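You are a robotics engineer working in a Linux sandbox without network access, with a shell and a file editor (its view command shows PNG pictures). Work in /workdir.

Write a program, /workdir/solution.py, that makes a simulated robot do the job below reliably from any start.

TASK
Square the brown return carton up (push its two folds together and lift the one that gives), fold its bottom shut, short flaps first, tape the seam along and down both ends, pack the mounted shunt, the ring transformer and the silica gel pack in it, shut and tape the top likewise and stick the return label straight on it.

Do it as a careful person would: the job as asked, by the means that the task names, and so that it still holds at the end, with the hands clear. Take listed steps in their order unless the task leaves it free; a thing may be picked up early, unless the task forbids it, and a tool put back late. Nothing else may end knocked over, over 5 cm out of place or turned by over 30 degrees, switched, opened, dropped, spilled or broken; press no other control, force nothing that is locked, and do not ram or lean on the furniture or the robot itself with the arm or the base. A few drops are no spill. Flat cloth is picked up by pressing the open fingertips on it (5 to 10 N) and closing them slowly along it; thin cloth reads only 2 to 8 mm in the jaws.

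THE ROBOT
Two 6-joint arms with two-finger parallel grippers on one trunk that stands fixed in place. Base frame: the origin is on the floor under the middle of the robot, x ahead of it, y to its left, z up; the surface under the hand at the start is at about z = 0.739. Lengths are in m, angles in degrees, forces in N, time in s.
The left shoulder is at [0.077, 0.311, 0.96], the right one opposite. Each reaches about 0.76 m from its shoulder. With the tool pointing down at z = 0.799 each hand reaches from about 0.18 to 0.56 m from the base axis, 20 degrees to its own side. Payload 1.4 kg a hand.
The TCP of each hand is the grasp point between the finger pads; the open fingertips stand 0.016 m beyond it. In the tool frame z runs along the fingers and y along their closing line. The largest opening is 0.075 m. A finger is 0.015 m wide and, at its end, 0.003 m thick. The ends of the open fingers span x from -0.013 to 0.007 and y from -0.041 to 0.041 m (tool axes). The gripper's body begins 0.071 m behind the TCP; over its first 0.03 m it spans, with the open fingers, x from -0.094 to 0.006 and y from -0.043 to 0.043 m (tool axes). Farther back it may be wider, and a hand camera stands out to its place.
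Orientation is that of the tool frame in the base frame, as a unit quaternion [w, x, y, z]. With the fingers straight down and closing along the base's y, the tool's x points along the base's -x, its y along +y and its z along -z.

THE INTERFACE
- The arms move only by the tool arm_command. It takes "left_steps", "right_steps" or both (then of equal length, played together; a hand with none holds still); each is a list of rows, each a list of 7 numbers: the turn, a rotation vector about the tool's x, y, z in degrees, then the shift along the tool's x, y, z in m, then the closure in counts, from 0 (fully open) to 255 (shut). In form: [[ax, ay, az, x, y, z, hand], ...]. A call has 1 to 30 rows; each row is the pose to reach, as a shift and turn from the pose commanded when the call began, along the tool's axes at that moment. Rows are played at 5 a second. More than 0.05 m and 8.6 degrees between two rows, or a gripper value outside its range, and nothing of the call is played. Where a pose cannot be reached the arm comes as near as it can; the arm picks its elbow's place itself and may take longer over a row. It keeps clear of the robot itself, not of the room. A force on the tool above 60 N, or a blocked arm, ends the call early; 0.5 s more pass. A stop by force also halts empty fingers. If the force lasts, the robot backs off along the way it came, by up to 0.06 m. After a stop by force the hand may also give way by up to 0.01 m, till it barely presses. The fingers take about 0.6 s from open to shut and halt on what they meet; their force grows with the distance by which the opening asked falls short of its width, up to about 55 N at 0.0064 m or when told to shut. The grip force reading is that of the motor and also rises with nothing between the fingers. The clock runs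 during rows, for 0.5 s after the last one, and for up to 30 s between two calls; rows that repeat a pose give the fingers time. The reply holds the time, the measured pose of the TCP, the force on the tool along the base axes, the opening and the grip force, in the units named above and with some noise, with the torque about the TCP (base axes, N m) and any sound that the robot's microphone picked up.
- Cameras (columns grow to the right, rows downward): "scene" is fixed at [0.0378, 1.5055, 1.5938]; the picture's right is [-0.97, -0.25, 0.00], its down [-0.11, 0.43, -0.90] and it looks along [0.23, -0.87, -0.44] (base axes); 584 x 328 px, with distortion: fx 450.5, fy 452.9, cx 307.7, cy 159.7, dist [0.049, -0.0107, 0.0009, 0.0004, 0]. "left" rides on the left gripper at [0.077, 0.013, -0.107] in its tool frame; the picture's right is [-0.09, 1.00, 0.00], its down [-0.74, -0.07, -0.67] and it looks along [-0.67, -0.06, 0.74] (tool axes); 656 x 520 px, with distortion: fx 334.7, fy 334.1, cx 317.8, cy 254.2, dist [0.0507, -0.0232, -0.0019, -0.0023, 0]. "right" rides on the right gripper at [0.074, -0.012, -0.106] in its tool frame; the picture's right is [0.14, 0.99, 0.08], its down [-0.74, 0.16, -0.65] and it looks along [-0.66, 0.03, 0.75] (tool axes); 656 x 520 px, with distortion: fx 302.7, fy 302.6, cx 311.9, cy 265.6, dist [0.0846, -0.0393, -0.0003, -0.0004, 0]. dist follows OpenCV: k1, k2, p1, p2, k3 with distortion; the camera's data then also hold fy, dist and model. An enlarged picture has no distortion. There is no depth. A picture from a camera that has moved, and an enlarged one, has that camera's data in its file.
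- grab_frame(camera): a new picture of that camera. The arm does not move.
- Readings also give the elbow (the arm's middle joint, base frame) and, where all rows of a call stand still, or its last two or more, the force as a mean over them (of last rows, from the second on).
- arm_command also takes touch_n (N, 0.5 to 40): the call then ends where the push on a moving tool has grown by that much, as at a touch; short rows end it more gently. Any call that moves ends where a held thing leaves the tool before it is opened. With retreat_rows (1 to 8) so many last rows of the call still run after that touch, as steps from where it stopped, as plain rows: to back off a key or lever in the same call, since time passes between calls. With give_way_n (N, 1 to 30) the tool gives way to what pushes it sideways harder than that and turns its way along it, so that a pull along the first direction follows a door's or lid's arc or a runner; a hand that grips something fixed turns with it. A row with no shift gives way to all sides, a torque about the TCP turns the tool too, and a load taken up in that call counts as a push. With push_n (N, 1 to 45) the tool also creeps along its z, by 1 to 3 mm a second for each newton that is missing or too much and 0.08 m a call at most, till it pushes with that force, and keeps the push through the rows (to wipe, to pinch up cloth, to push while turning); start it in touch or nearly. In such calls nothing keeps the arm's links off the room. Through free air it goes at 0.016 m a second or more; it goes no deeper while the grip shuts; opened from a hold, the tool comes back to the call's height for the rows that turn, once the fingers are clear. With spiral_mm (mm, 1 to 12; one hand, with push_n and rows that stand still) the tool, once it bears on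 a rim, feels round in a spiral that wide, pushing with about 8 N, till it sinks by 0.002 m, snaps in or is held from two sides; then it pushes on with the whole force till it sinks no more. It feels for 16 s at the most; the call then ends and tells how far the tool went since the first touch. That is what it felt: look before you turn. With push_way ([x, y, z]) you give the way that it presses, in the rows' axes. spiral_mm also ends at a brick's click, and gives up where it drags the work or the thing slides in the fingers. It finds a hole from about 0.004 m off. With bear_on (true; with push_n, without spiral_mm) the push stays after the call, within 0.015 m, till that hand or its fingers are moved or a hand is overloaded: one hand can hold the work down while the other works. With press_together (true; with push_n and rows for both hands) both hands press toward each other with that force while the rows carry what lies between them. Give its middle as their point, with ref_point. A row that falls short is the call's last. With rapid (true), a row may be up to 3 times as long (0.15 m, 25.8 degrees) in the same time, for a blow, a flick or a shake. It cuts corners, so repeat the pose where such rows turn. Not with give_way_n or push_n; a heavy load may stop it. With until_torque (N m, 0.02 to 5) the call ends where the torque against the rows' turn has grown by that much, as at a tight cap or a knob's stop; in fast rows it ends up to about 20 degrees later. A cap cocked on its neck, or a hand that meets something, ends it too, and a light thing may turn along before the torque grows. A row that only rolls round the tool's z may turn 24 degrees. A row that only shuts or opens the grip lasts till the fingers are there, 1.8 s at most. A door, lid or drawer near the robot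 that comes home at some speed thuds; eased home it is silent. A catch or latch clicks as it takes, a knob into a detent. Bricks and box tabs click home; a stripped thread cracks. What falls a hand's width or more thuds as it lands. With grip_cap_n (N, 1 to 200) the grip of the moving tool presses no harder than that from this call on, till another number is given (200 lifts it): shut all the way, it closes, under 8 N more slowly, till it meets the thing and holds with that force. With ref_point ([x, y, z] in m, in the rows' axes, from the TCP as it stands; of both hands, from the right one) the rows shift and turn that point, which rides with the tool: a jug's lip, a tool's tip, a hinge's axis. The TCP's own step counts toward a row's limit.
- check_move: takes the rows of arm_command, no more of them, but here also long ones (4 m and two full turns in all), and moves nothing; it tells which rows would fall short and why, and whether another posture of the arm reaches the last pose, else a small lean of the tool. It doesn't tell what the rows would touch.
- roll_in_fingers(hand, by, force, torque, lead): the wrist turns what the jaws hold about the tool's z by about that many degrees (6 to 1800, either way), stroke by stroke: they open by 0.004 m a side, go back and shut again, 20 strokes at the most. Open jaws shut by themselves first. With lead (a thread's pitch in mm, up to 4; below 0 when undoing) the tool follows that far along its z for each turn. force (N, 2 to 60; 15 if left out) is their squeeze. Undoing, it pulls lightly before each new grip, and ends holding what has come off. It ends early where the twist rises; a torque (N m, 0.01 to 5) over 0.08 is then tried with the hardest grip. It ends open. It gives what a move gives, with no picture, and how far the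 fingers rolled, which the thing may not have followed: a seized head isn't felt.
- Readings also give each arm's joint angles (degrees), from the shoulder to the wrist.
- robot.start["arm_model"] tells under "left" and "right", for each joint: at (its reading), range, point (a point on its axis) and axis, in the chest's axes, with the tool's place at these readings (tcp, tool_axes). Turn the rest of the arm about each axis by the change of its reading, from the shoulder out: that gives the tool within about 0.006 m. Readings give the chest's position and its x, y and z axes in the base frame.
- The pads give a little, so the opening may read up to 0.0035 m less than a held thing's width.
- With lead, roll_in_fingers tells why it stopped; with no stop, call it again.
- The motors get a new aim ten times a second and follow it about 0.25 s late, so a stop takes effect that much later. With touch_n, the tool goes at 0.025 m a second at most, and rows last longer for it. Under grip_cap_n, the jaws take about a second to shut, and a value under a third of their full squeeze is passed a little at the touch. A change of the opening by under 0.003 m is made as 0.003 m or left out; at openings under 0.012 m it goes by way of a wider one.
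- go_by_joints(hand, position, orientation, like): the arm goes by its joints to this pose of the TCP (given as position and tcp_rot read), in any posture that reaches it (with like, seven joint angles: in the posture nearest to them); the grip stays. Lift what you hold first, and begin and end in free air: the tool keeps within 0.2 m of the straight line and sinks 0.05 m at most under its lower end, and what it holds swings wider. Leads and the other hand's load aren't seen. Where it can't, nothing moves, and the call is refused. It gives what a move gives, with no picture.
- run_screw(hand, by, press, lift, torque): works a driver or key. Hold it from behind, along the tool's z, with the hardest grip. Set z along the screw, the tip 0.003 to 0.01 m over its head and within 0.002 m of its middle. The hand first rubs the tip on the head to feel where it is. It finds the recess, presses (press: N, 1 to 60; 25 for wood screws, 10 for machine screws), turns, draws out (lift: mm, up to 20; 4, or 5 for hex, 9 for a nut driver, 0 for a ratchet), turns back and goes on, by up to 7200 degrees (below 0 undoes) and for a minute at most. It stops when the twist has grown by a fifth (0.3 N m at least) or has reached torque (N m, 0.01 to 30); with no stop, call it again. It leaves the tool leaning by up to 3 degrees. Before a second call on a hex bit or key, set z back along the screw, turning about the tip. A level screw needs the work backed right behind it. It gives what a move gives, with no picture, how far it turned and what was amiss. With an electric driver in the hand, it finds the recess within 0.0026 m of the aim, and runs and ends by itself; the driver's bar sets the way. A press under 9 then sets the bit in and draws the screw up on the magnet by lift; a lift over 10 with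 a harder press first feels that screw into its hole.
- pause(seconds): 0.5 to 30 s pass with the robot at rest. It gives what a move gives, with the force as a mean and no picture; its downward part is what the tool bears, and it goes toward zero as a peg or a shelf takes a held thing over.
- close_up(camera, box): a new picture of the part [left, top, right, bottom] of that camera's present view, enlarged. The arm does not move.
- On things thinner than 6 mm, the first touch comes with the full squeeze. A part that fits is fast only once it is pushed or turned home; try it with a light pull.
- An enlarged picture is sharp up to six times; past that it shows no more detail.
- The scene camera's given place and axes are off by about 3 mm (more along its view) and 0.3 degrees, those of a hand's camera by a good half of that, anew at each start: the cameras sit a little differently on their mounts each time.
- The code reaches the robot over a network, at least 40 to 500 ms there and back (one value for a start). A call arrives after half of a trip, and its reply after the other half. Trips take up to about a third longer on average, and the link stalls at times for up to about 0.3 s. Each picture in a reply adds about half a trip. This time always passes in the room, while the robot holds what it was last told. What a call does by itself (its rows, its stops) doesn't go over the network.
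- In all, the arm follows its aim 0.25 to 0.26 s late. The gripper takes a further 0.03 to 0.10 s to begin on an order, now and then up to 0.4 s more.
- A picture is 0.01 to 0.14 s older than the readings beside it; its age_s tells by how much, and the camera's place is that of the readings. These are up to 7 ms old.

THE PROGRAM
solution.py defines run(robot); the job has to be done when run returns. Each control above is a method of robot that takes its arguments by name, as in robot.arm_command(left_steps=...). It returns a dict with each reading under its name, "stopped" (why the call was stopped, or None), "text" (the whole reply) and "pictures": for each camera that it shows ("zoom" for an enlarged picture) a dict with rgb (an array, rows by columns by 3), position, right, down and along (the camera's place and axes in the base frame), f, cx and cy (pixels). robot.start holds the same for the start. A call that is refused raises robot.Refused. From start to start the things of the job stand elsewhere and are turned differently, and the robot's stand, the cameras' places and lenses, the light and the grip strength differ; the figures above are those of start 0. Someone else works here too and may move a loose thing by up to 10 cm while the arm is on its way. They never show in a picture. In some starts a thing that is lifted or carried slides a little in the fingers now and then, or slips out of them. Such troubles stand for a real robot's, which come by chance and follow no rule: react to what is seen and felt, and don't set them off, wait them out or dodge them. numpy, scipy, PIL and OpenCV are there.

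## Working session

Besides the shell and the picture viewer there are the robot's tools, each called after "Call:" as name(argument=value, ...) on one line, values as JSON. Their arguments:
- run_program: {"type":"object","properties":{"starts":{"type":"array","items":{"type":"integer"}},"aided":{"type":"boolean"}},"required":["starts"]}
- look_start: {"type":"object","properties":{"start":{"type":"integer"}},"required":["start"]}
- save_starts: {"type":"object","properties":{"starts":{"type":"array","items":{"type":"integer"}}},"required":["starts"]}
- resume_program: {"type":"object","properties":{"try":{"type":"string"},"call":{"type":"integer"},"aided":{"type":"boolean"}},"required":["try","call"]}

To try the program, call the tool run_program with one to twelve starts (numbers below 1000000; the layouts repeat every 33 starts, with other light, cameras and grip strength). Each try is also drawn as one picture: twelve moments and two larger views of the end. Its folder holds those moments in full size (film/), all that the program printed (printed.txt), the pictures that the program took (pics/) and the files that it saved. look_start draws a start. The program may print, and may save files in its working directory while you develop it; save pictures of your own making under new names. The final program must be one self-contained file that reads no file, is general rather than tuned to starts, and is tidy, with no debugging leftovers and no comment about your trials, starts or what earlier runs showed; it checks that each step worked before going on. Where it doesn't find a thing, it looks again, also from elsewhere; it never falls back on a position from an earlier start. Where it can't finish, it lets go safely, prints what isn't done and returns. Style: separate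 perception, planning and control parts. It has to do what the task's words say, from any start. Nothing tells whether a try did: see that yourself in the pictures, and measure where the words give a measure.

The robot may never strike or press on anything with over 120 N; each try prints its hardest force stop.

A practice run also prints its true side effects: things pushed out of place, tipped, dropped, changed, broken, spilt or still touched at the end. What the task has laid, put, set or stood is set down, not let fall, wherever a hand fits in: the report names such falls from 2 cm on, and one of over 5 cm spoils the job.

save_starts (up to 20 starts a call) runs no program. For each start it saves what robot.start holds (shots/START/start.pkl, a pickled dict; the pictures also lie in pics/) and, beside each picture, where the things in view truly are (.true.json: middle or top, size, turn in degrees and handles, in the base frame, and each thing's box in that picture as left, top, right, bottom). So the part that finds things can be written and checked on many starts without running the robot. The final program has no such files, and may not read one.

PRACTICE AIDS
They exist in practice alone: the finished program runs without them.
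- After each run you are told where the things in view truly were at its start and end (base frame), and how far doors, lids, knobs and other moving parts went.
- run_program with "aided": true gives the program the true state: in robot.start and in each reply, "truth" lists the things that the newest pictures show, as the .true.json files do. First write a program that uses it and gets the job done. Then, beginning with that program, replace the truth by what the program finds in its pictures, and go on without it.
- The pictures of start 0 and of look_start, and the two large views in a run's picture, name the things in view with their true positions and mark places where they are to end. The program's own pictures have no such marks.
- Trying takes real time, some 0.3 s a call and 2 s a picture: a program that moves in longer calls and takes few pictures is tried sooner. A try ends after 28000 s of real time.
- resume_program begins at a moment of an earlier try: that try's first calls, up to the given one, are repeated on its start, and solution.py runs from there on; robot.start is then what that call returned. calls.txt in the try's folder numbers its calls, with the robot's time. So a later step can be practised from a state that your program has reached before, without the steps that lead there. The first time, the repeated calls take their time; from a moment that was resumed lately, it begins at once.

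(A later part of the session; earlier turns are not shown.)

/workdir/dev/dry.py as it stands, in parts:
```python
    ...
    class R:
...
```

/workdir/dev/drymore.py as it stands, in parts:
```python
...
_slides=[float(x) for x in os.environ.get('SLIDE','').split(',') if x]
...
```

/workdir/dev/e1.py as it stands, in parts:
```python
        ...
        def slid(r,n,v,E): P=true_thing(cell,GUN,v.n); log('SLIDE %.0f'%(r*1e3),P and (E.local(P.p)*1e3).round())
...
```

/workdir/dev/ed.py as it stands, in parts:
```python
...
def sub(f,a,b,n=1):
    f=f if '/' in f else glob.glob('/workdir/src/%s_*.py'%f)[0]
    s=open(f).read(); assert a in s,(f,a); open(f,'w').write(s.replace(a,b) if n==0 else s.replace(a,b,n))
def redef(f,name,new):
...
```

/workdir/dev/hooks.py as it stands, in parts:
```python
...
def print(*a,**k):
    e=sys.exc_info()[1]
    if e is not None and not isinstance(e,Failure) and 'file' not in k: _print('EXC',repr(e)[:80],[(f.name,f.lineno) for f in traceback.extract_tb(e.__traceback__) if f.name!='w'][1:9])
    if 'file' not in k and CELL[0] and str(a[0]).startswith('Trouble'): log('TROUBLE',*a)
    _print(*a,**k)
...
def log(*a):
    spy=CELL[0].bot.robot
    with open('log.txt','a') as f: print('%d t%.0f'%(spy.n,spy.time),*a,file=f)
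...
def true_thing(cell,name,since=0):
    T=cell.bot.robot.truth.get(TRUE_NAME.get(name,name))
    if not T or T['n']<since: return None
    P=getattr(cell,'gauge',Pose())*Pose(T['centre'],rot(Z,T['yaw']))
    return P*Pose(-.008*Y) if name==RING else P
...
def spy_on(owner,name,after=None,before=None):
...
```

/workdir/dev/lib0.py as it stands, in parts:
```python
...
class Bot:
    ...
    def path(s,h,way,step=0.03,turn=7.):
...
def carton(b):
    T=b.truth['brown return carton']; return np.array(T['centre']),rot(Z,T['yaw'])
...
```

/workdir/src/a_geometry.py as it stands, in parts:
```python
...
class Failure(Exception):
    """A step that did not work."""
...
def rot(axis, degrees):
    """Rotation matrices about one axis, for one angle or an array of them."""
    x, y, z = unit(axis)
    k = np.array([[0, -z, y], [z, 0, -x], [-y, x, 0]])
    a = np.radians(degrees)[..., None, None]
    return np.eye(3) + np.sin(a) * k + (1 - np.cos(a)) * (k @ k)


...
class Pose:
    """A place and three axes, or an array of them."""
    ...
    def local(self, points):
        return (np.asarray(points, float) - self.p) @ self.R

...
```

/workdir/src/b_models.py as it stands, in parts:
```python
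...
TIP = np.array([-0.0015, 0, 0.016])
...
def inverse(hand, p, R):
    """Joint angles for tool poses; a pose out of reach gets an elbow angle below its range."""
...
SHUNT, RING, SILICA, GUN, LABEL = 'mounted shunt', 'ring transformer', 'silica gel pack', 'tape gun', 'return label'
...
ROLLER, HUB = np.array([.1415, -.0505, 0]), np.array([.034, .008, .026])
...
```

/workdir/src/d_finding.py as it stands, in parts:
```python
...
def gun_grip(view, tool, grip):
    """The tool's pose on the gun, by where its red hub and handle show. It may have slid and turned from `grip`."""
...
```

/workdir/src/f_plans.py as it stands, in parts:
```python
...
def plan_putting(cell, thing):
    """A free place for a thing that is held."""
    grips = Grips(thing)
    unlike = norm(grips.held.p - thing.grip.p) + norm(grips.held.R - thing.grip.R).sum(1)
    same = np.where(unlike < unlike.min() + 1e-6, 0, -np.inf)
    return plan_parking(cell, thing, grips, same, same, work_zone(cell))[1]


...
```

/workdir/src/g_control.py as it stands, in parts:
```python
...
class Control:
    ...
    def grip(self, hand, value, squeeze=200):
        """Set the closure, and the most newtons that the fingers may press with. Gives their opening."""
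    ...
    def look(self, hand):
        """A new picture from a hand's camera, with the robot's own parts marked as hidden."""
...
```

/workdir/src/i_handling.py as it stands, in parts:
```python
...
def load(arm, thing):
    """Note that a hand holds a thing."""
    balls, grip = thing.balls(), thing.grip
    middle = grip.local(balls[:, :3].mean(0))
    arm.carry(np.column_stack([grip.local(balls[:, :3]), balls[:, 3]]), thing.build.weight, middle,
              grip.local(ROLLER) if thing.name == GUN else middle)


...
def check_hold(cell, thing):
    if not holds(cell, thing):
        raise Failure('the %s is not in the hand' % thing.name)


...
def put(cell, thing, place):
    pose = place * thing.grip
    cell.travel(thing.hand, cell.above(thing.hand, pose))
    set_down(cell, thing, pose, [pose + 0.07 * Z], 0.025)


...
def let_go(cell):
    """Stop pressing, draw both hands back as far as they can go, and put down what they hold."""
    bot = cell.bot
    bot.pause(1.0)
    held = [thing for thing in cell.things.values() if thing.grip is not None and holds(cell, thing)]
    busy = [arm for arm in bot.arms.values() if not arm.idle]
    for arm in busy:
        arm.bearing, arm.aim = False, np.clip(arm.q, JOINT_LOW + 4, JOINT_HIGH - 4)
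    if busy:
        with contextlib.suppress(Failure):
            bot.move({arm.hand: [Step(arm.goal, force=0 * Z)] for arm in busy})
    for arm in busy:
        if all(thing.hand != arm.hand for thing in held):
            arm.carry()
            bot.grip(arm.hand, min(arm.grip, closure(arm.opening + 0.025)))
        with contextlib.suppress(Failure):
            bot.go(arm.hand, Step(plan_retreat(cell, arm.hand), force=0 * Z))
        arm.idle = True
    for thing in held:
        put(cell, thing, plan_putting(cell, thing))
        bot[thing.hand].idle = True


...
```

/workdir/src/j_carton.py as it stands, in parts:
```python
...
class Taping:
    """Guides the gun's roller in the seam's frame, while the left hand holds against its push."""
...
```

```bash
cd /workdir && sed -n 195,245p src/d_finding.py && grep -n "HUB" src/*.py && cat dev/drymore.py && sed -n 1,40p dev/e1.py && cat dev/ed.py
```

```text
    return None


def confirm_thing(thing, view):
    """A sighting of a thing close to where it is taken to be, or None."""
    looks = LOOKS[thing.face]
    chart = Chart([view], thing.pose.p + looks.top * Z, 1.15 * looks.radius + 0.04, 0.001, looks.kinds)
    if not chart.eyes:
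        return None
    sighting = chart.refine(looks, thing.pose.p, heading(thing.pose.R[:, 0]), thing.scale)
    return sighting if sighting.match > 0.6 and sighting.visible > 0.15 else None


def gun_grip(view, tool, grip):
    """The tool's pose on the gun, by where its red hub and handle show. It may have slid and turned from `grip`."""
    pixels = np.column_stack(grid(*(np.arange(3.0, size, 7) for size in view.free.shape[::-1])))
    hue = view.sample(view.colour, pixels)[:, 1:] - view.grey
    red = ramp(np.minimum(hue @ [1, -0.8], hue[:, 0]), .25, .45) - 0.5
    eye, rays = tool.local(view.pose.p), view.rays(pixels) @ tool.R

    def moved(x):
        return Pose(grip.p + 0.01 * vectors(x[..., 0], 0, x[..., 1]), rot(Y, 5 * x[..., 2]) @ grip.R)

    def cost(x):
        start, lines = moved(x)(eye)[..., None, :], rays @ np.swapaxes(moved(x).R, -1, -2)
        hub, handle = (start + lines * (z - start[..., 2:]) / np.minimum(lines[..., 2:], -1e-3) for z in (HUB[2], .021))
        outside = np.minimum(norm(hub - HUB) - .036, (np.abs(handle[..., :2] + [.072, .0175]) - [.048, .0105]).max(-1))
        return np.hypot(x, 0.3) @ [1, 12, 1] - ramp(outside, .001, -.001) @ red

    guesses = np.column_stack(grid(range(-7, 3), range(3), range(-9, 3)))
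    first = guesses[cost(guesses).argmin()] + 0.5 * np.eye(4, 3, -1)
    return moved(minimize(cost, first[0], method='Nelder-Mead', tol=0.01, options={'initial_simplex': first}).x)


TABLE_WIDTH = 1.2


def find_table(views, inside):
    """The table's frame (middle of its near edge, x away from it) and its half width, from a point on it.

    Also tells what length of its side edges showed."""
    chart = Chart(views, inside, 0.9, 0.005, ['light'])
    slopes, weight = 0, 0.05
    for seen, kinds in zip(chart.seen, chart.kinds):
        seen = cv2.erode(seen, np.ones((7, 7)))
        change = np.dstack(np.gradient(cv2.GaussianBlur(kinds['light'], (0, 0), 1))[::-1])
        slopes, weight = slopes + seen[..., None] * change / (norm(change)[..., None] + 0.05), weight + seen
    slopes, places = (slopes / weight[..., None]).reshape(-1, 2), (chart.points - inside)[..., :2].reshape(-1, 2)

    def edge(outward, least, span):
        """How much the pictures darken outward at each distance."""
src/b_models.py:239:ROLLER, HUB = np.array([.1415, -.0505, 0]), np.array([.034, .008, .026])
src/d_finding.py:220:        hub, handle = (start + lines * (z - start[..., 2:]) / np.minimum(lines[..., 2:], -1e-3) for z in (HUB[2], .021))
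src/d_finding.py:221:        outside = np.minimum(norm(hub - HUB) - .036, (np.abs(handle[..., :2] + [.072, .0175]) - [.048, .0105]).max(-1))
if os.environ.get('DBG'):
    fw=Space.find_way
    def find_way(s,a,b,*k):
        try: return fw(s,a,b,*k)
        except Failure:
            c,r=arm_balls(s.model,np.array([a,b]),s.tool_balls)
            print('NOWAY',a.round(),b.round(),s.clearance(np.array([a,b])),(s.obstacles.distance(c)-r).min(1),(s.obstacles.distance(c)-r).argmin(1),s.model.tool(b).p,s.model.tool(b).R[:,2]); raise
    Space.find_way=find_way
    sm=Arm.sample
    def sample(a,steps,counts):
        try: return sm(a,steps,counts)
        except Failure:
            print('REACH',[(f.name,f.lineno) for f in __import__('traceback').extract_stack()[-5:-1]],a.aim.round(),a.model.joints([s.pose for s in steps]).round()); raise
    Arm.sample=sample
_slides=[float(x) for x in os.environ.get('SLIDE','').split(',') if x]
G['gun_slide']=lambda *a:_slides.pop(0) if _slides else 0.0
if os.environ.get('SHOVE'):
    _sb=G['slide_back']; _done=set()
    def slide_back(c):
        if c.carton.upper_end not in _done:
            _done.add(c.carton.upper_end); x,y,t=map(float,os.environ['SHOVE'].split(',')); c.carton=c.carton.moved(c.carton.slide(c.carton.middle+[x,y,0],t))
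        _sb(c)
    G['slide_back']=slide_back
G['holds']=lambda *a:True



LIMIT=4200; STOP_AFTER=int(os.environ.get('STOP',99))
SNAP={'down_the_wall'}
def extra(cell):
    def held(tag):
        def f(r,n,*a,**k):
            for t in cell.things.values():
                if t.grip is not None and not DRY:
                    v=cell.bot.look(t.hand); P=true_thing(cell,t.name,v.n); E=cell.bot[t.hand].pose*t.grip.inverse()
                    log('HELD',tag,t.name,P and (E.local(P.p)*1e3).round())
        return f
    spy_on(globals(),'hold_shut',lambda *a:cell.bot.look('left')); spy_on(Taping,'cut',held('cut'))
    if not DRY:
        def slid(r,n,v,E): P=true_thing(cell,GUN,v.n); log('SLIDE %.0f'%(r*1e3),P and (E.local(P.p)*1e3).round())
        spy_on(globals(),'gun_slide',slid)
import glob
def sub(f,a,b,n=1):
    f=f if '/' in f else glob.glob('/workdir/src/%s_*.py'%f)[0]
    s=open(f).read(); assert a in s,(f,a); open(f,'w').write(s.replace(a,b) if n==0 else s.replace(a,b,n))
def redef(f,name,new):
    "replace a def/class (top level or method) by name"
    import re
    f=glob.glob('/workdir/src/%s_*.py'%f)[0]; L=open(f).read().split('\n')
    i=[k for k,l in enumerate(L) if re.match(r'\s*(def|class) %s\b'%name,l)]; assert len(i)==1,(name,i); i=i[0]
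    ind=len(L[i])-len(L[i].lstrip()); j=i+1
    while j<len(L) and (not L[j].strip() or len(L[j])-len(L[j].lstrip())>ind): j+=1
    if new.strip():
        while not L[j-1].strip(): j-=1
    open(f,'w').write('\n'.join(L[:i]+(new.strip('\n').split('\n') if new.strip() else [])+L[j:]))
```

```bash
cd /workdir && cat src/h_workcell.py
```

```text
# ======================================================================== control: getting about and looking round

UNSEEN = (Boxes.between([.2, -1, 0], [1.2, 1, .8]) + Boxes.between([.68, -1, 0], [1.2, 1, 1.03])
          + Boxes.between([.15, -1, 0], [1.2, -.5, 2]))
REST = np.array([-17.0, -3, 95, 84, 90, -17])


class Workcell:
    """The robot, with what it knows of the things around it."""

    def __init__(self, robot):
        self.bot, self.things, self.carton, self.packed = Control(robot), {}, None, {}
        self.table, self.fixed, self.doubts = 0.74, UNSEEN, []
        self.desk = self.half_width = self.spot = self.lying_spot = None
        self.rng = np.random.default_rng(1)

    def lay_out(self, desk, half_width, leaflet):
        """Note the table, what stands beside and on it, and the spots where the carton is worked on."""
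        self.desk, self.half_width = desk, half_width
        sides = Boxes.between([-.2, -2, -1], [1, -half_width - .01, 2]) + Boxes.between([.3, half_width, -1], [1, 2, 2])
        self.fixed = sides.at(desk) + LEAFLET.at(leaflet)
        edge = desk.p @ desk.R[:, 0] / desk.R[0, 0]
        self.spot, self.lying_spot = (np.array([x + max(0, edge - 0.33), 0, self.table]) for x in (0.43, 0.47))

    def table_box(self):
        return Boxes.between([-1, -2, 0], [2, 2, self.table])

    def off_table(self):
        before, beside = Boxes.between([-1, -2, -1], [0, 2, 1]), Boxes.between([-1, self.half_width, -1], [1, 2, 1])
        return (before + beside).at(self.desk)

    def contents(self):
        return sum(self.packed.values(), Boxes()).at(self.carton.pose)

    def room(self, *ignore):
        parts = {name: thing.boxes() for name, thing in self.things.items() if thing.grip is None}
        parts.update(table=self.table_box(), carton=self.carton.panels if self.carton else Boxes())
        return sum((boxes for name, boxes in parts.items() if name not in ignore), self.fixed)

    def space(self, hand, alone=False):
        arm = self.bot[hand]
        return Space(arm.model, arm.tool_balls(), self.room(), None if alone else self.bot[OTHER[hand]].keep_out())

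    def above(self, hand, pose):
        """A pose straight above this one, the higher the nearer things stand."""
        poses = Pose.row([pose + height * Z for height in (0.07, 0.1, 0.13)])
        q = self.bot[hand].model.joints(poses)
        margins, gaps = joint_margin(q), np.minimum(self.space(hand, alone=True).clearance(q), 0.04)
        return poses[np.where(margins >= min(margins[0], 3), gaps - [0, 0.003, 0.006], -np.inf).argmax()]

    def travel(self, hand, pose):
        goal = self.bot[hand].model.joints([pose])[0]
        if joint_margin(goal) < -6:
            raise Failure('a pose is out of the %s arm\'s reach' % hand)
        self.take_posture(hand, goal)

    def take_posture(self, hand, goal):
        """Go to these joint angles by a free way. The other arm makes room if it is idle."""
        arm, other = self.bot[hand], self.bot[OTHER[hand]]
        arm.idle = False
        line = arm_balls(arm.model, np.linspace(arm.q, goal, 12)[2:], arm.tool_balls())
        if other.idle and ball_gaps(line, other.balls()).min() < 0.06:
            self.rest(other.hand)
        self.bot.follow(hand, self.space(hand).find_way(arm.q, goal, 0.04 if arm.weight else 0.025))

    def rest(self, *hands):
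        for hand in hands:
            if norm(self.bot[hand].aim - REST) > 2:
                self.take_posture(hand, REST)
            self.bot[hand].idle = True

    def outlooks(self, hand, target, distances, lowest, tilts):
        """Joint angles at which this hand's camera has a free view of a point, its lines of sight and their tilts."""
        model, other = self.bot[hand].model, self.bot[OTHER[hand]]
        limits = np.transpose([(0, 360), (lowest, 90), distances, (0, 360), tilts])
        around, up, far, spin, tilt = self.rng.uniform(*limits, (5000, 5)).T
        toward = rot(Z, around) @ rot(Y, -up)
        lines = far[:, None] * toward[..., 0]
        cameras = Pose(target + lines, toward @ frame(-X, x=Y) @ rot(Z, spin) @ rot(X, -tilt))
        q = model.joints(cameras * model.mount.inverse())
        good = np.flatnonzero(joint_margin(q) > 6)
        good = good[self.space(hand, alone=other.idle).clearance(q[good]) > 0.04]
        if self.carton and norm((target - self.carton.middle)[:2]) > 0.15:
            on_the_way = target + np.linspace(0.2 * lines[good], lines[good], 12)
            good = good[self.carton.panels.distance(on_the_way).min(0) > 0.04]
        if not len(good):
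            raise Failure('the %s camera cannot get a view' % hand)
        return q[good], lines[good], tilt[good]

    def watch(self, hand, target, distance, way=Z):
        """A picture of a point, taken as nearly as is handy from this distance and direction."""
        arm = self.bot[hand]
        q, lines, tilt = self.outlooks(hand, target, (0.85 * distance, 1.3 * distance), 25, (14, 25))
        fitness = unit(lines) @ unit(way) - np.abs(norm(lines) - distance) + tilt / 150 - norm(q - arm.q) / 1500
        self.take_posture(hand, q[fitness.argmax()])
        arm.idle = True
        return self.bot.look(hand)

    def find_flat(self):
        """Look for the flat carton, from one side after the other."""
        near = np.array([0.45, 0.03, self.table])
        for hand, way in itertools.product(HANDS, (Z, Z - 0.5 * X, Z + 0.5 * Y)):
            self.rest(OTHER[hand])
            view = self.watch(hand, near, 0.47, way)
            pose = find_flat_carton(view, self.table, near)
            if pose is not None:
                self.carton = Carton(pose)
                return
            card = view.on_plane(np.argwhere(view.card * view.free > 0.8)[::9, ::-1], self.table)
            card = card[norm(card - near) < 0.35]
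            near = np.median(card, 0) if len(card) > 200 else near
        raise Failure('the carton was not found')

    def calibrate(self, count=7):
        """Find the arms' and cameras' errors from pictures of the flat carton in many postures, and give those."""
        calibration, views = self.bot.calibration, []
        calibration.sightings = []
        for hand in HANDS:
            self.rest(OTHER[hand])
            views.append(self.watch(hand, self.carton.middle, 0.47))
            self.bot.hues[hand] = views[-1].grey, views[-1].tint
            postures = self.outlooks(hand, self.carton.middle, (0.3, 0.4), 35, (12, 18))[0]
            for q in varied_postures(postures, self.bot[hand].q, count, 4):
                self.take_posture(hand, q)
                views.append(self.bot.look(hand))
                if calibration.sight(views[-1], self.carton.pose):
                    self.carton = Carton(calibration.solve(self.carton.pose))
                if calibration.count(hand) == count:
                    break
            if calibration.count(hand) < count - 1:
                raise Failure('the pictures of the flat carton disagree')
        self.table = self.carton.pose.p[2] - CARD / 2
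        for view in views:
            view.pose = calibration.camera(view.camera, view.joints)
        return views

    def survey(self):
        """Find the carton, the robot's own errors, the table and all loose things."""
        for hand in HANDS:
            self.bot.anchor(hand)
            self.bot.grip(hand, SHUT)
        self.things, self.carton, self.bot.hues, self.fixed = {}, None, {}, UNSEEN
        self.find_flat()
        views = self.calibrate()
        for hand in ('right', 'left'):
            views += [self.watch(hand, self.carton.middle * [0, 1, 1] + [x, y * SIDE[hand], 0], 0.42)
                      for x, y in ((0.58, 0.3), (0.46, 0.45))]
            self.rest(hand)
        desk, half_width = self.see_table(views)
        self.lay_out(desk, half_width, find_leaflet(views, desk))
        for name in (GUN, LABEL) + GOODS:
            self.things[name] = self.search(name, views)

    def see_table(self, views):
        """The table's frame and half width, with more pictures of its left end as long as no side edge shows."""
        for y in (0.55, 0.62, 0.68, 0.6):
            desk, half_width, shown = find_table(views, np.array([*self.carton.middle[:2], self.table]))
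            if shown > 0.17:
                return desk, half_width
            views.append(self.watch('left', np.array([0.48, y, self.table]), 0.42))
        raise Failure('the edges of the table were not found')

    def past_carton(self, view):
        view.hide(self.carton.panels.corners().reshape(-1, 3))
        return view

    def taken(self, name):
        """Where a thing cannot lie."""
        return self.room(name, 'table') + self.off_table()

    def search(self, name, views, hint=None):
        """Find a thing on its side of the table, with more pictures from elsewhere as long as it doesn't show.

        It counts as found in a picture that is aimed at it."""
        hand, views = BUILDS[name].hand, list(views)
        middle, taken = self.desk([0.25, 0.33 * SIDE[hand], 0]), self.taken(name)
        hint = hint or find_lying(name, views, self.table, middle, 0.36, taken)
        spots = itertools.cycle(((0, 0), (0.18, -0.2), (0.15, 0.12), (-0.1, 0.12), (-0.1, -0.2), (0.1, -0.1)))
        for _ in range(9):
            near = hint.pose.p if hint else middle + np.append(next(spots), 0) * [1, SIDE[hand], 0]
            views.append(self.past_carton(self.watch(hand, near, 0.3 if hint else 0.38)))
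            seen = find_lying(name, views[-1:], self.table, near, 0.05 if hint else 0.25, taken)
            if seen and hint:
                return seen
            hint = seen or (None if hint else find_lying(name, views, self.table, middle, 0.36, taken))
        raise Failure('the %s was not found' % name)

    def see(self, thing):
        """Find a thing anew."""
        view = self.past_carton(self.watch(thing.hand, thing.pose.p, 0.32))
        seen = find_lying(thing.name, [view], self.table, thing.pose.p, 0.14, self.taken(thing.name))
        if seen is None or norm(seen.pose.p - thing.pose.p) > 0.04:
            seen = self.search(thing.name, [view], seen)
        thing.pose, thing.face, thing.lost = seen.pose, seen.face, False

    def neighbours(self, thing):
        return [other for other in self.things.values()
                if other.name not in (thing.name, LABEL) and norm(other.pose.p - thing.pose.p) < 0.22]

    def see_around(self, thing):
        """Find a thing anew, and also those near it, which may have been pushed."""
        self.see(thing)
        for other in self.neighbours(thing):
            with contextlib.suppress(Failure):
                self.see(other)

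    def glance(self, thing):
        """Tell from where the hand is whether a thing still lies in its place, and note that more exactly."""
        sighting = confirm_thing(thing, self.past_carton(self.bot.look(thing.hand)))
        if sighting is None or norm(sighting.pose.p - thing.pose.p) > 0.02 or sighting.pose.angle_to(thing.pose) > 15:
            return False
        thing.pose = sighting.pose
        return True

    def find_inside(self, thing):
        """Tell whether a thing shows on the floor of the open carton, and note where."""
        floor, looks = carton_floor(self), PACKED_SHUNT if thing.name == SHUNT else thing.name
        for x, y in (SLOTS[thing.name], (-0.04, 0), (0.04, 0)):
            view = self.watch(thing.hand, floor([x, y, 0.02]), 0.38, floor.R @ [-x, -y, 0.25])
            sighting = find_thing(looks, [view], floor.p[2], floor.p, 0.1)
            if sighting:
                thing.pose = sighting.pose
                return True
        return False

    def within_walls(self, thing):
        return np.all(np.abs(carton_floor(self).local(thing.pose.p)[:2]) < [LENGTH / 2, WIDTH / 2])

    def note_packed(self, thing):
        self.packed[thing.name] = self.things.pop(thing.name).boxes().at(self.carton.pose.inverse())

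    def carton_view(self, hand):
        target = np.array([*self.carton.middle[:2], self.carton.panels.corners()[..., 2].max() - 0.05])
        return self.watch(hand, target, 0.42, [-0.25, 0.65 * SIDE[hand], 0.72])

    def see_carton(self):
        """Fit the carton's state to new pictures, and give those. It may have slid, or be as one of `doubts`."""
        known = [self.carton] + self.doubts
        for k in range(5):
            views, guesses = [self.carton_view(hand) for hand in HANDS], [self.carton] + self.doubts
            may_topple = k > 0 and self.carton.upper_end is not None and not self.packed
            carton, share = locate_carton(views, guesses + self.carton.toppled(self.table) * may_topple)
            if share > 0.45 and norm((carton.middle - self.carton.middle)[:2]) < 0.09:
                self.carton, self.doubts = carton, []
                return views
            if share > 0.45 or k < 2:
                guesses = [guess.moved(guess.slide(carton.middle, 0.0)) for guess in guesses]
            else:
                guesses = [search_carton(views, guess.moved(guess.slide(self.spot, 0.0)), 0.3, range(-90, 90, 15))
                           for guess in known]
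            self.carton, *self.doubts = [carton] * int(share > 0.45) + guesses
        raise Failure('the carton was not found')

    def expect(self, carton):
        """Look at the carton after work that should have left it in this state."""
        self.carton, self.doubts = carton, [self.carton] + [doubt for doubt in self.doubts if doubt is not carton]
        return self.see_carton()

    def check_carton(self, hand):
        """Make sure from where a hand is that the carton is still in its place."""
        carton, fit = fit_carton([self.bot.look(hand)], self.carton, 0.008, 2.0, 3.0)
        if fit.count > 30 and (fit.share < 0.3 or norm(carton.middle - self.carton.middle) > 0.018):
            raise Failure('the carton has moved')
```

```bash
cd /workdir && cat > /tmp/e.py <<'EOF'
import sys; sys.path.insert(0,'/workdir/dev')
from ed import *
redef('j','check_grip','''
    def check_grip(self, most=0.025):
        """Look how the gun sits in the fingers. A slide up to this long is allowed for, a sag of its nose is not."""
        arm, gun = self.bot['right'], self.gun
        check_hold(self.cell, gun)
        seen = gun_grip(self.bot.look('right'), arm.pose, gun.grip)
        slide, _, rise = gun.grip(seen.local(HUB)) - HUB
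        sagged = rise < -0.004
        if sagged or abs(slide) > 0.0065:
            gun.grip = seen if sagged else gun.grip - slide * X
            load(arm, gun)
        if sagged or abs(gun.grip(TIP)[0] - gun.build.spot[0]) > most:
            raise Failure('the tape gun has slid in the fingers')
''')
EOF
python3 /tmp/e.py; grep -n "def plan_putting" -A32 src/f_plans.py; grep -n "def plan_retreat" -A22 src/f_plans.py; grep -n "def gun_at" -B3 -A25 src/f_plans.py; grep -n "doubts" src/*.py; awk 'length>120{print FILENAME": "FNR}' src/*.py
```

```text
125:def plan_putting(cell, thing):
126-    """A free place for a thing that is held."""
127-    grips = Grips(thing)
128-    unlike = norm(grips.held.p - thing.grip.p) + norm(grips.held.R - thing.grip.R).sum(1)
129-    same = np.where(unlike < unlike.min() + 1e-6, 0, -np.inf)
130-    return plan_parking(cell, thing, grips, same, same, work_zone(cell))[1]
131-
132-
133-def plan_return(cell, thing, grips):
134-    """How well each grip can lay a thing back about where it was found, and the place for each."""
135-    x, y, turn = grid((0, -.02, .02), (0, -.02, .02), (0, -18, 18))
136-    places = Pose(thing.home.p + vectors(x, y, 0), rot(Z, turn) @ thing.home.R)
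137-    scores = np.array([grip_scores(cell, Thing(thing.name, place), grips)
138-                       - 100 * in_zone(Thing(thing.name, place), cell.room(thing.name, 'table')) for place in places])
139-    cost = np.hypot(x, y) / 0.02 + np.abs(turn) / 18
140-    scores = np.where((grips.askew == 0) & (scores > -50), scores - cost[:, None], -np.inf)
141-    if not np.isfinite(scores.max()):
142-        raise Failure('the place of the %s cannot be reached' % thing.name)
143-    k = np.arange(len(grips.cost)) % grips.square
144-    return scores.max(0)[k], places[scores.argmax(0)[k]]
145-
146-
147-def plan_retreat(cell, hand):
148-    """A pose a little way off from where a hand is, with as much room as can be had."""
149-    arm = cell.bot[hand]
150-    poses = arm.pose + 0.05 * unit(vectors(*grid((-1, 0, 1), (-1, 0, 1), (0.01, 1, 2))) - arm.pose.R[:, 2])
151-    q = arm.model.joints(poses)
152-    return poses[np.argmax(cell.space(hand).clearance(q) + np.minimum(joint_margin(q), 0))]
153-
154-
155-def plan_pull(cell, thing, force, hook):
156-    """A way to draw a far thing nearer, or one that lies against the robot away, and the fingers' opening.
157-
147:def plan_retreat(cell, hand):
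148-    """A pose a little way off from where a hand is, with as much room as can be had."""
149-    arm = cell.bot[hand]
150-    poses = arm.pose + 0.05 * unit(vectors(*grid((-1, 0, 1), (-1, 0, 1), (0.01, 1, 2))) - arm.pose.R[:, 2])
151-    q = arm.model.joints(poses)
152-    return poses[np.argmax(cell.space(hand).clearance(q) + np.minimum(joint_margin(q), 0))]
153-
154-
155-def plan_pull(cell, thing, force, hook):
156-    """A way to draw a far thing nearer, or one that lies against the robot away, and the fingers' opening.
157-
158-    The upper pad bears on its top while the lower finger stays in front of it; or both hook over its far edge."""
159-    box, balls, drop = thing.boxes(), thing.balls(), 0.008 if hook else LOOKS[thing.name].top - 0.005
160-    too_near = box.C[0, 0] < 0.33
161-    veer, drift, lean, finger = grid(range(-30, 31, 10), (-30, 0, 30), range(35, 71, 5), (1, -1))
162-    facing = rot(Z, (180 if too_near else heading(box.C[0] - arm_base(thing.hand))) + veer)
163-    x, y, _ = np.moveaxis((thing.pose(balls[:, :3]) - box.C[0]) @ facing, 2, 0)
164-    chord = np.sqrt(np.maximum((balls[:, 3] + 0.005) ** 2 - y ** 2, 0))
165-    if hook:
166-        ahead, opening = ((x + chord) * (chord > 0)).max(1) + drop / cosd(lean), np.zeros(len(lean))
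167-    else:
168-        ahead, opening = ((x - chord + 0.006) * (chord > 0)).min(1), drop / sind(lean)
169-    shift = -0.1 * (facing @ rot(Z, drift))[..., 0]
461-    return best_of([(options,)], 'hold the flaps down')[0].ways[0]
462-
463-
464:def gun_at(x, z, tilt):
465-    """The gun in the seam's frame with its roller at a point; at tilt 0 its nose points down."""
466-    return Pose([x, 0, z], rot(Y, float(tilt)) @ np.column_stack([-Z, -X, Y])) * Pose(-ROLLER)
467-
468-
469-FAR_TILT, TAPE_DOWN = 48, 0.046
470-
471-
472-def taping_scores(grips):
473-    """The gun is held with the hand's camera toward its nose and the fingers leaning a little that way."""
474-    lean = np.degrees(np.arcsin(grips.held.R[:, 0, 2]))
475-    fit = (grips.askew == 0) & (grips.held.R[:, 0, 0] > 0) & (np.abs(lean - 10) < 6)
476-    return np.where(fit, 5 - np.abs(lean - 10) / 8, -np.inf)
477-
478-
479-def plan_steady(cell, seam, grip, force):
480-    """Where the left fingertip holds the carton: on the laid tape, clear of the gun, and not with its narrow edge."""
481-    stages = [(.098, .012, 20), (.104, .017, 36), (.136, .018, FAR_TILT),
482-              (.126, -.016, FAR_TILT), (.126, -TAPE_DOWN, 30)]
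483-    pushes = np.array([[0, 0, -6], [0, 0, 0], [0, 0, 0], [-6, 0, 0], [-6, 0, 0]]) @ seam.R.T
484-    gun = seam * Pose.row([gun_at(*stage) for stage in stages]) * grip
485-    x, y, way, dip, spin = grid(
486-        (-.07, -.055, -.04), (-.008, -.02), range(70, 151, 8), range(25, 56, 5), range(0, 360, 20))
487-    tip = seam * tips(vectors(x, y, .003), rot(Z, way) @ rot(Y, 90 + dip) @ rot(Z, spin))
488-    cost = -30 * y - dip / 60 + 2 * ramp(np.abs(tip.R[:, 2, 1]), 0.5, 0.2)
489-    forces = np.outer([0, 1, 1, 1, 1], -force * Z) - pushes * [1, 1, 0]
src/h_workcell.py:13:        self.table, self.fixed, self.doubts = 0.74, UNSEEN, []
src/h_workcell.py:237:        """Fit the carton's state to new pictures, and give those. It may have slid, or be as one of `doubts`."""
src/h_workcell.py:238:        known = [self.carton] + self.doubts
src/h_workcell.py:240:            views, guesses = [self.carton_view(hand) for hand in HANDS], [self.carton] + self.doubts
src/h_workcell.py:244:                self.carton, self.doubts = carton, []
src/h_workcell.py:251:            self.carton, *self.doubts = [carton] * int(share > 0.45) + guesses
src/h_workcell.py:256:        self.carton, self.doubts = carton, [self.carton] + [doubt for doubt in self.doubts if doubt is not carton]
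src/j_carton.py:74:    pinned, cell.doubts = bot['left'].pose(TIP), [Carton(carton.pose, opening) for opening in (30, 60, 85)]
src/j_carton.py:89:    cell.expect(cell.doubts[-1])
src/j_carton.py:124:    cell.doubts = [after]
src/j_carton.py:144:    cell.doubts = [before.moved(motion).resting(cell.table)]
src/j_carton.py:149:    cell.expect(cell.doubts[0])
src/j_carton.py:272:    cell.carton, cell.doubts = cell.carton.folded(range(4), 90), [cell.carton]
```

```bash
cd /workdir && cat runs/089_start314/printed.txt | head -40; cat dev/b.sh dev/all.sh dev/build.sh; ls dev
```

```text
Trouble while trying to tape the bottom: a move was stopped: stopped in row 6 (right hand): the held thing left the tool; the commanded pose is now the measured one.
Trouble while trying to tape the bottom: no tape comes off the roll.
Trouble while trying to tape the bottom: the right camera cannot get a view.
Trouble while trying to tape the bottom: the right camera cannot get a view.
Trouble while trying to tape the bottom: the right camera cannot get a view.
Trouble while trying to tape the bottom: the right camera cannot get a view.
Trouble while trying to tape the bottom: the right camera cannot get a view.
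Trouble while trying to tape the bottom: the right camera cannot get a view.
Trouble while trying to tape the bottom: the right camera cannot get a view.
Trouble while trying to tape the bottom: the right camera cannot get a view.
Not done: tape the bottom, turn the carton over, pack the mounted shunt, pack the ring transformer, pack the silica gel pack, fold the short top flaps, fold the long top flaps, tape the top, stick the label on, put the tape gun back.
#!/bin/bash
cd /workdir; dev/build.sh dev/hooks.py dev/e1.py >/dev/null && [ -n "$1" ] && OMP_NUM_THREADS=1 OPENBLAS_NUM_THREADS=1 python3 dev/dry.py "$@"; true
#!/bin/bash
# dry run on the given layouts (default all), two at a time; prints only troubles
cd /workdir; dev/b.sh; export OMP_NUM_THREADS=1 OPENBLAS_NUM_THREADS=1
echo ${@:-$(seq 0 32)} | xargs -n1 -P2 sh -c 'python3 dev/dry.py $0 2>&1 | grep -v "^real" | sed "s/Trouble while trying to //; s/robot t //" | uniq | tr "\n" " " | cut -c1-330' | sed 's/^-- //' | sort -n > /tmp/all.txt
grep -E '^[0-9]+ DONE' /tmp/all.txt | sed 's/ DONE /:/' | tr -d '\n'; echo; grep -vE '^[0-9]+ DONE' /tmp/all.txt
#!/bin/bash
cd /workdir; cat src/*.py > solution.py; for f in "$@"; do cat $f >> solution.py; done; python3 -m py_compile solution.py && echo built
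all.sh
an1.py
an2.py
b.sh
build.sh
cal.pkl
cal.py
cal2.py
cal3.py
d.py
dry.py
drymore.py
dv.py
e1.py
e2.py
e3.py
ed.py
fp.py
hooks.py
kin0.py
ko.py
kofit.py
layouts.json
lg.py
lib0.py
m.png
mont.py
montage.py
o.py
pk.sh
replay.py
scan.py
short.py
show.sh
sn.py
sq.py
t.py
tail.py
tcal.py
tcon.py
tdrag.py
tf2.py
tfind.py
tflap.py
tgrey.py
tgrey2.py
tgun.py
tgun0.py
tgun2.py
tgun3.py
tgun4.py
tgun5.py
tin.py
tins.py
tins2.py
tko.py
tlab.py
tlab2.py
tlabel.py
tnear.py
toff.py
tpack.py
tpeel.py
tpeel2.py
trad.py
tring.py
trip.py
troll.py
tshut.py
tsq.py
tsteady.py
ttab.py
ttable.py
ttape.py
twide.py
unused.py
up.py
v.py
vis.py
x.py
x_peel.py
```

```bash
cd /workdir && sed -n 1,131p src/f_plans.py; cat dev/dry.py
```

```text
# ======================================================================== planning: the moves of the job

DOWN = frame(-Z, x=-X)
ACROSS, ASLANT, PACKING = -90.0, -28.0, -126.0
SHIFTS = {ACROSS: np.zeros(3), ASLANT: np.array([0.03, -0.04, 0]), PACKING: np.array([-0.005, 0.03, 0])}
LABEL_LANE = Boxes.between([-.06, -.2, -.075], [.06, 0, 0])


def tips(points, R, sink=0.003):
    """Tool poses whose fingertips reach a little beyond these points."""
    return Pose(points, R) * Pose(sink * Z - TIP)


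def best_of(plans, what):
    """Of several (options, ...) the one with the best way."""
    plan = max(plans, key=lambda p: p[0].score[0])
    if plan[0].margins[0, 0] < -3 or plan[0].margins[0, 1] < -8:
        raise Failure('no arm can ' + what)
    return plan


def best_pair(options, enough=0.03):
    """For each hand the rank of the way that goes best with the other hand's."""
    _, right, left = options['right'].beside(options['left'], enough)
    return {'left': left, 'right': right}


class Grips:
    """The tool poses with which a thing can be taken. Askew jaws that close hard turn it to the pose `held`.

    The first `square` grips are not askew; the others repeat these in the same order."""

    def __init__(self, thing):
        build = thing.build
        self.askew, lean, side, turn, shift = grid(
            (0, -15, 15, -30, 30), range(-45, 31, 5), (0, 180), build.turns, build.shifts)
        spot = build.spot * thing.scale + vectors(shift, 0, 0.007 * np.abs(sind(lean)))
        self.held, self.taken = (tips(spot, rot(Z, side + turn + a) @ rot(Y, -lean) @ frame(-Z, x=X), 0)
                                 for a in (0, self.askew))
        self.opening, self.square = min(thing.width() + 0.035, FULL_OPENING), (self.askew == 0).sum()
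        self.cost = np.abs(self.askew) / 20 + np.abs(lean) / 100 + np.abs(turn - turn.mean()) / 100 + 10 * np.abs(shift)
        self.possible = thing.width() / cosd(self.askew) + 0.03 * np.abs(sind(self.askew)) < self.opening - 0.008
        self.possible &= (self.askew == 0) | (len(build.turns) == 1 and build.squeeze > 20)
        for poses, opening in ((self.taken, self.opening), (self.held, thing.width())):
            balls = gripper_balls(opening)
            gaps = build.boxes[1:].distance(poses[:, None](balls[:, :3]) / thing.scale) - balls[:, 3]
            self.possible &= gaps.min(1) > -0.003


def reach_options(cell, thing, poses, opening, cost=0.0):
    """Ways straight down to tool poses at the table."""
    return Options(cell.bot[thing.hand], Pose.row([poses + 0.07 * Z, poses]), cell.room(thing.name, 'table'),
                   cell.table_box(), cost, opening, bare=0.03, keep=60, least=3)


def grip_scores(cell, thing, grips):
    """How good each grip is where the thing lies now."""
    scores = reach_options(cell, thing, thing.pose * grips.taken, grips.opening, grips.cost).scores
    return np.where(grips.possible & (scores + grips.cost > 2), scores, -np.inf)


def upright_scores(grips):
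    return np.where(grips.possible & (grips.askew == 0) & (grips.held.R[:, 2, 2] < -0.9), 5 - grips.cost, -np.inf)


def work_zone(cell):
    """The room that the carton needs while it is stood up, turned and tipped."""
    return sum((Boxes(cell.spot + 0.02 * X, rot(Z, yaw), [.17, .075, .3]) for yaw in (0, 45, 90, 135)),
               Boxes(cell.spot + SHIFTS[ASLANT], rot(Z, ASLANT), [.19, .1, .3]))


def access(thing):
    """The room round a thing and toward the arm that is needed to take it or to draw it nearer."""
    toward = Pose(thing.pose.p, rot(Z, heading(arm_base(thing.hand) - thing.pose.p)))
    far = norm((arm_base(thing.hand) - thing.pose.p)[:2]) > 0.5
    return Boxes.between([-.06, -.06, 0], [.15 if far else .06, .06, .1]).at(toward)


def gaps_round(thing, places, boxes):
    balls = thing.balls()
    return (boxes.distance(places[:, None](balls[:, :3])) - balls[:, 3]).min(1)


def free_places(cell, thing, zone):
    """Places within reach where a thing would lie free and outside a zone, and the gaps round it there."""
    spots = np.transpose(grid(np.arange(0.06, 0.46, 0.025), np.arange(-0.55, 0.54, 0.025), range(0, 360, 15)))
    for _ in range(3):
        places = cell.desk * Pose(spots * [1, 1, 0] + LOOKS[thing.name].level * Z, rot(Z, spots[:, 2]))
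        near = norm((places.p - arm_base(thing.hand))[:, :2]) < 0.62
        near &= (spots[:, 0] > 0.055) & (np.abs(spots[:, 1]) < 0.555)
        spots, places = spots[near], places[near]
        gap = gaps_round(thing, places, cell.room(thing.name, 'table') + zone)
        if (gap > 0.008).sum() > 300:
            break
        spots = np.vstack(spots[np.argsort(-gap)[:300]] + cell.rng.uniform(-1, 1, (12, 300, 3)) * [0.015, 0.015, 8])
    return places[gap > 0.008], gap[gap > 0.008]


def plan_parking(cell, thing, grips, now, wanted, zone):
    """A grip for now and a free place outside a zone from where one of the wanted grips can follow."""
    arm, (places, gap) = cell.bot[thing.hand], free_places(cell, thing, zone)
    if not len(gap) or not np.isfinite(wanted.max()):
        raise Failure('there is no free place for the ' + thing.name)
    lanes = [LABEL_LANE.at(t.pose) if t.name == LABEL else access(t) for t in cell.things.values() if t is not thing]
    spare = gaps_round(thing, places, sum(lanes, work_zone(cell)))

    def best_grips(scores):
        some = np.flatnonzero(np.isfinite(scores))
        some = some[np.argsort(-scores[some])]
        some = some[np.sort(np.unique(some % grips.square, return_index=True)[1])[:40]]
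        margin = joint_margin(arm.model.joints(places[:, None] * grips.held[some] + 0.03 * Z))
        total = scores[some] + 2 * merit(margin, 25)
        return some[total.argmax(1)], total.max(1)

    (first, a), (second, b) = best_grips(now), best_grips(wanted)
    score = a + b + merit(gap, 0.04) + 2 * ramp(spare, -0.02, 0.01) - 2 * norm(places.p - thing.pose.p)
    few = np.argsort(-score)[:900]
    score = score[few] + sum(reach_options(cell, thing, places[few] * grips.held[k[few]], grips.opening).scores
                             for k in (first, second))
    if not np.isfinite(score.max()):
        raise Failure('the %s cannot be set down within reach' % thing.name)
    return first[few[score.argmax()]], places[few[score.argmax()]]


def plan_putting(cell, thing):
    """A free place for a thing that is held."""
    grips = Grips(thing)
    unlike = norm(grips.held.p - thing.grip.p) + norm(grips.held.R - thing.grip.R).sum(1)
    same = np.where(unlike < unlike.min() + 1e-6, 0, -np.inf)
    return plan_parking(cell, thing, grips, same, same, work_zone(cell))[1]

# kinematic dry run of solution.py (reach and python errors only): dry.py start [start...]
import sys,re,os,pickle,glob,json,shutil,numpy as np
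os.environ['OMP_NUM_THREADS']='1'
src=open(os.environ.get('SOL','/workdir/solution.py')).read()
for n in map(int,sys.argv[1:]):
    G={'__name__':'sol'}; exec(compile(src,'solution.py','exec'),G); globals().update({k:v for k,v in G.items() if k[0]!='_' and k not in('n','G','src')})
    d='/tmp/dry/%d'%n; shutil.rmtree(d,ignore_errors=True); os.makedirs(d); os.chdir(d); T=json.load(open('/workdir/dev/layouts.json'))[str(n)]
    class R:
        class Refused(Exception): pass
        def __init__(s):
            s.s0=pickle.load(open('/workdir/shots/%d/start.pkl'%n,'rb')); s.t=0
            s.p={h:read_pose(s.s0,h) for h in HANDS}; s.w={h:.075 for h in s.p}; s.start=s.reply(); s.start['pictures']=s.s0['pictures']
        def reply(s,stopped=None):
            o={'stopped':stopped,'time':s.t,'text':'','pictures':{},'heard':'rip'}
            for h,p in s.p.items():
                q=Rotation.from_matrix(p.R).as_quat(); o.update({h+'_position':p.p,h+'_tcp_rot':q[[3,0,1,2]],h+'_force':[0,0,0],h+'_moment':[0,0,0],h+'_grip_width':max(s.w[h],.002),h+'_grip_force':0})
            return o
        def arm_command(s,**k):
            for h in s.p:
                if h+'_steps' in k:
                    rows=k[h+'_steps']; i=len(rows)//4 if 'touch_n' in k else len(rows)-1; r=rows[i]; s.p[h]=s.p[h]*Pose(r[3:6],turn_matrix(r[:3])); s.w[h]=.075*(1-r[6]/255)
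            s.t+=len(rows)*.2+.8; return s.reply('stopped in row %d as was asked'%(i+1) if 'touch_n' in k else None)
        def pause(s,seconds): return s.reply()
        def go_by_joints(s,**k): return s.reply()
    rng=np.random.default_rng(n)
    def survey(c):
        c.table=T['table']; P=lambda k,z:Pose([*T[k][:2],c.table+z],rot(Z,T[k][2]))
        c.carton=Carton(P('carton',.002)); c.rest(*HANDS); desk=P('desk',0); c.lay_out(desk,.6,desk*Pose([.46,0,0],LEAFLET_TILT))
        for k in BUILDS: c.things[k]=Thing(k,P(k,LOOKS[k].level))
    def see_carton(c,*a,**k):
        c.carton=c.carton.moved(c.carton.slide(c.carton.middle+rng.normal(0,.004,3),rng.normal(0,1.5))); c.doubts=[]; return [c.carton_view(h) for h in HANDS]
    play=Control._play
    def _play(b,plans,*a,**k):
        r=play(b,plans,*a,**k)
        for h in plans: b[h].q=b[h].aim
        return r
    def read(a,reply):
        a.reading=read_pose(reply,a.hand)
        if not hasattr(a,'q'): p=read_pose(reply,a.hand); a.q=inverse(a.hand,p.p,p.R)
        a.opening,a.felt=reply[a.hand+'_grip_width'],np.zeros(3)
    class V: pass
    Control._play=_play; Arm.read=read; Control.look=lambda *a:V()
    Workcell.survey=survey; Workcell.see_carton=see_carton; Workcell.glance=lambda c,t:True; Workcell.check_carton=lambda c,h:None
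    Workcell.see=lambda c,t:c.watch(t.hand,t.pose.p,.32)
    Workcell.find_inside=lambda c,t:c.watch(t.hand,carton_floor(c).p,.38) and True
    def find_label(c):
        top=seam_of(c.carton); [c.watch(h,top.p,.3) for h in HANDS]; c.nl=getattr(c,'nl',0)+1; return top*Pose(.031*Y,rot(Z,90)) if c.nl>1 else None
    G['find_label']=find_label
    G['check_hold']=lambda *a:None; G['is_taped']=lambda *a:True; G['STEPS']=(('find',survey),)+STEPS[1:]
    exec(open('/workdir/dev/drymore.py').read())
    print('--',n,end=' '); r=R(); G['run'](r); print('robot t %.0f'%r.t,flush=True)
```

```bash
cd /workdir && cat > /tmp/e.py <<'EOF'
import sys; sys.path.insert(0,'/workdir/dev')
from ed import *
sub('i','''    """Stop pressing, draw both hands back as far as they can go, and put down what they hold."""
''','''    """Stop pressing, draw both hands back, and put down what they hold, clear of flaps that may have sprung up."""
''')
sub('i','''    for thing in held:
        put(cell, thing, plan_putting(cell, thing))
''','''    for thing in held:
        cell.carton, *cell.doubts = sorted([cell.carton] + cell.doubts, key=lambda carton: carton.flaps.sum())
        put(cell, thing, plan_putting(cell, thing))
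''')
sub('/workdir/dev/drymore.py',"G['gun_slide']=lambda *a:_slides.pop(0) if _slides else 0.0",
"""def _gg(view,tool,grip):
    x=_slides.pop(0) if _slides else 0.0
    g=grip-x*X if abs(x)<1 else Pose(grip.p,rot(Y,x)@grip.R)
    if x: print('INJECT',x,((grip(g.local(HUB))-HUB)*1e3).round(),'lean %.0f'%np.degrees(np.arcsin(g.R[0,2])))
    return g
G['gun_grip']=_gg
if _slides:
    _cut=Taping.cut; _ok=set()
    def cut(s): _cut(s); _ok.add(s.cell.carton.upper_end)
    Taping.cut=cut; G['is_taped']=lambda c:c.carton.upper_end in _ok""")
sub('/workdir/dev/e1.py',"""        def slid(r,n,v,E): P=true_thing(cell,GUN,v.n); log('SLIDE %.0f'%(r*1e3),P and (E.local(P.p)*1e3).round())
        spy_on(globals(),'gun_slide',slid)""","""        def slid(r,n,v,tool,grip): P=true_thing(cell,GUN,v.n); log('SLIDE',((grip(r.local(HUB))-HUB)*1e3).round(),P and ((tool*grip.inverse()).local(P.p)*1e3).round())
        spy_on(globals(),'gun_grip',slid)""")
EOF
python3 /tmp/e.py; grep -n "class Carton" -A22 src/b_models.py; for s in "-40" "-10,0,-25" "0.06,0.01" "0,0,-30"; do SLIDE=$s timeout 250 dev/b.sh 17 3; done; python3 dev/unused.py
```

```text
176:class Carton:
177-    """The pose of the carton's front wall, how far its walls are opened, and the angles of its flaps."""
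178-
179-    def __init__(self, pose, opening=2.0, flaps=np.zeros(8)):
180-        self.pose, self.opening, self.flaps = pose, opening, np.array(flaps, float)
181-        self.panels = carton_panels(opening, flaps).at(pose)
182-        self.middle = self.panels.C[:4].mean(0)
183-        self.upper_end = None if abs(pose.R[2, 1]) < 0.7 else int(pose.R[2, 1] > 0)
184-
185-    def moved(self, motion):
186-        return Carton(motion * self.pose, self.opening, self.flaps)
187-
188-    def slide(self, place, turn):
189-        """The level motion that turns the carton and brings its middle over a place."""
190-        return Pose().turned(rot(Z, turn), self.middle) + (place - self.middle) * [1, 1, 0]
191-
192-    def resting(self, table):
193-        return self.moved(Pose((table - self.panels.corners()[..., 2].min()) * Z))
194-
195-    def toppled(self, table):
196-        """The same fallen on each of four sides."""
197-        level = min(self.pose.R.T, key=lambda axis: abs(axis[2]))
198-        return [self.moved(Pose().turned(rot(rot(Z, yaw) @ level, 90), self.middle)).resting(table)
-- 17 INJECT -40.0 [ -7.  -0. -60.] lean 50
Trouble while trying to tape the bottom: the tape gun has slid in the fingers.
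DONE
real 37 cpu 37
robot t 1569
-- 3 INJECT -40.0 [ -7.  -0. -60.] lean 50
Trouble while trying to tape the bottom: the tape gun has slid in the fingers.
DONE
real 36 cpu 73
robot t 1584
-- 17 INJECT -10.0 [  2.  -0. -15.] lean 20
Trouble while trying to tape the bottom: the tape gun has slid in the fingers.
INJECT -25.0 [  1.  -0. -38.] lean 35
Trouble while trying to tape the bottom: the tape gun has slid in the fingers.
DONE
real 39 cpu 39
robot t 1644
-- 3 INJECT -10.0 [  2.  -0. -15.] lean 20
Trouble while trying to tape the bottom: the tape gun has slid in the fingers.
INJECT -25.0 [  1.  -0. -38.] lean 35
Trouble while trying to tape the bottom: the tape gun has slid in the fingers.
DONE
real 37 cpu 76
robot t 1665
-- 17 INJECT 0.06 [60. -0. -0.] lean 10
Trouble while trying to tape the bottom: the tape gun has slid in the fingers.
INJECT 0.01 [10. -0. -0.] lean 10
DONE
real 39 cpu 39
robot t 1558
-- 3 INJECT 0.06 [60. -0. -0.] lean 10
Trouble while trying to tape the bottom: the tape gun has slid in the fingers.
INJECT 0.01 [10. -0. -0.] lean 10
DONE
real 38 cpu 78
robot t 1595
-- 17 INJECT -30.0 [ -1.  -0. -45.] lean 40
Trouble while trying to tape the bottom: the tape gun has slid in the fingers.
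DONE
real 41 cpu 41
robot t 1606
-- 3 INJECT -30.0 [ -1.  -0. -45.] lean 40
Trouble while trying to tape the bottom: the tape gun has slid in the fingers.
DONE
real 37 cpu 78
robot t 1621
unused ['run']
3229 lines; >120: 0 >130: 0 max 120
[]
['geometry', 'models of the arms and of the carton', 'perception: pictures and edge fitting', 'perception: finding things on the table', "perception: the carton's state", 'planning: clearance and ways', 'planning: the moves of the job', 'control: soft arms in true coordinates', 'control: getting about and looking round', 'control: handling loose things', 'control: working on the carton', 'the job']
```

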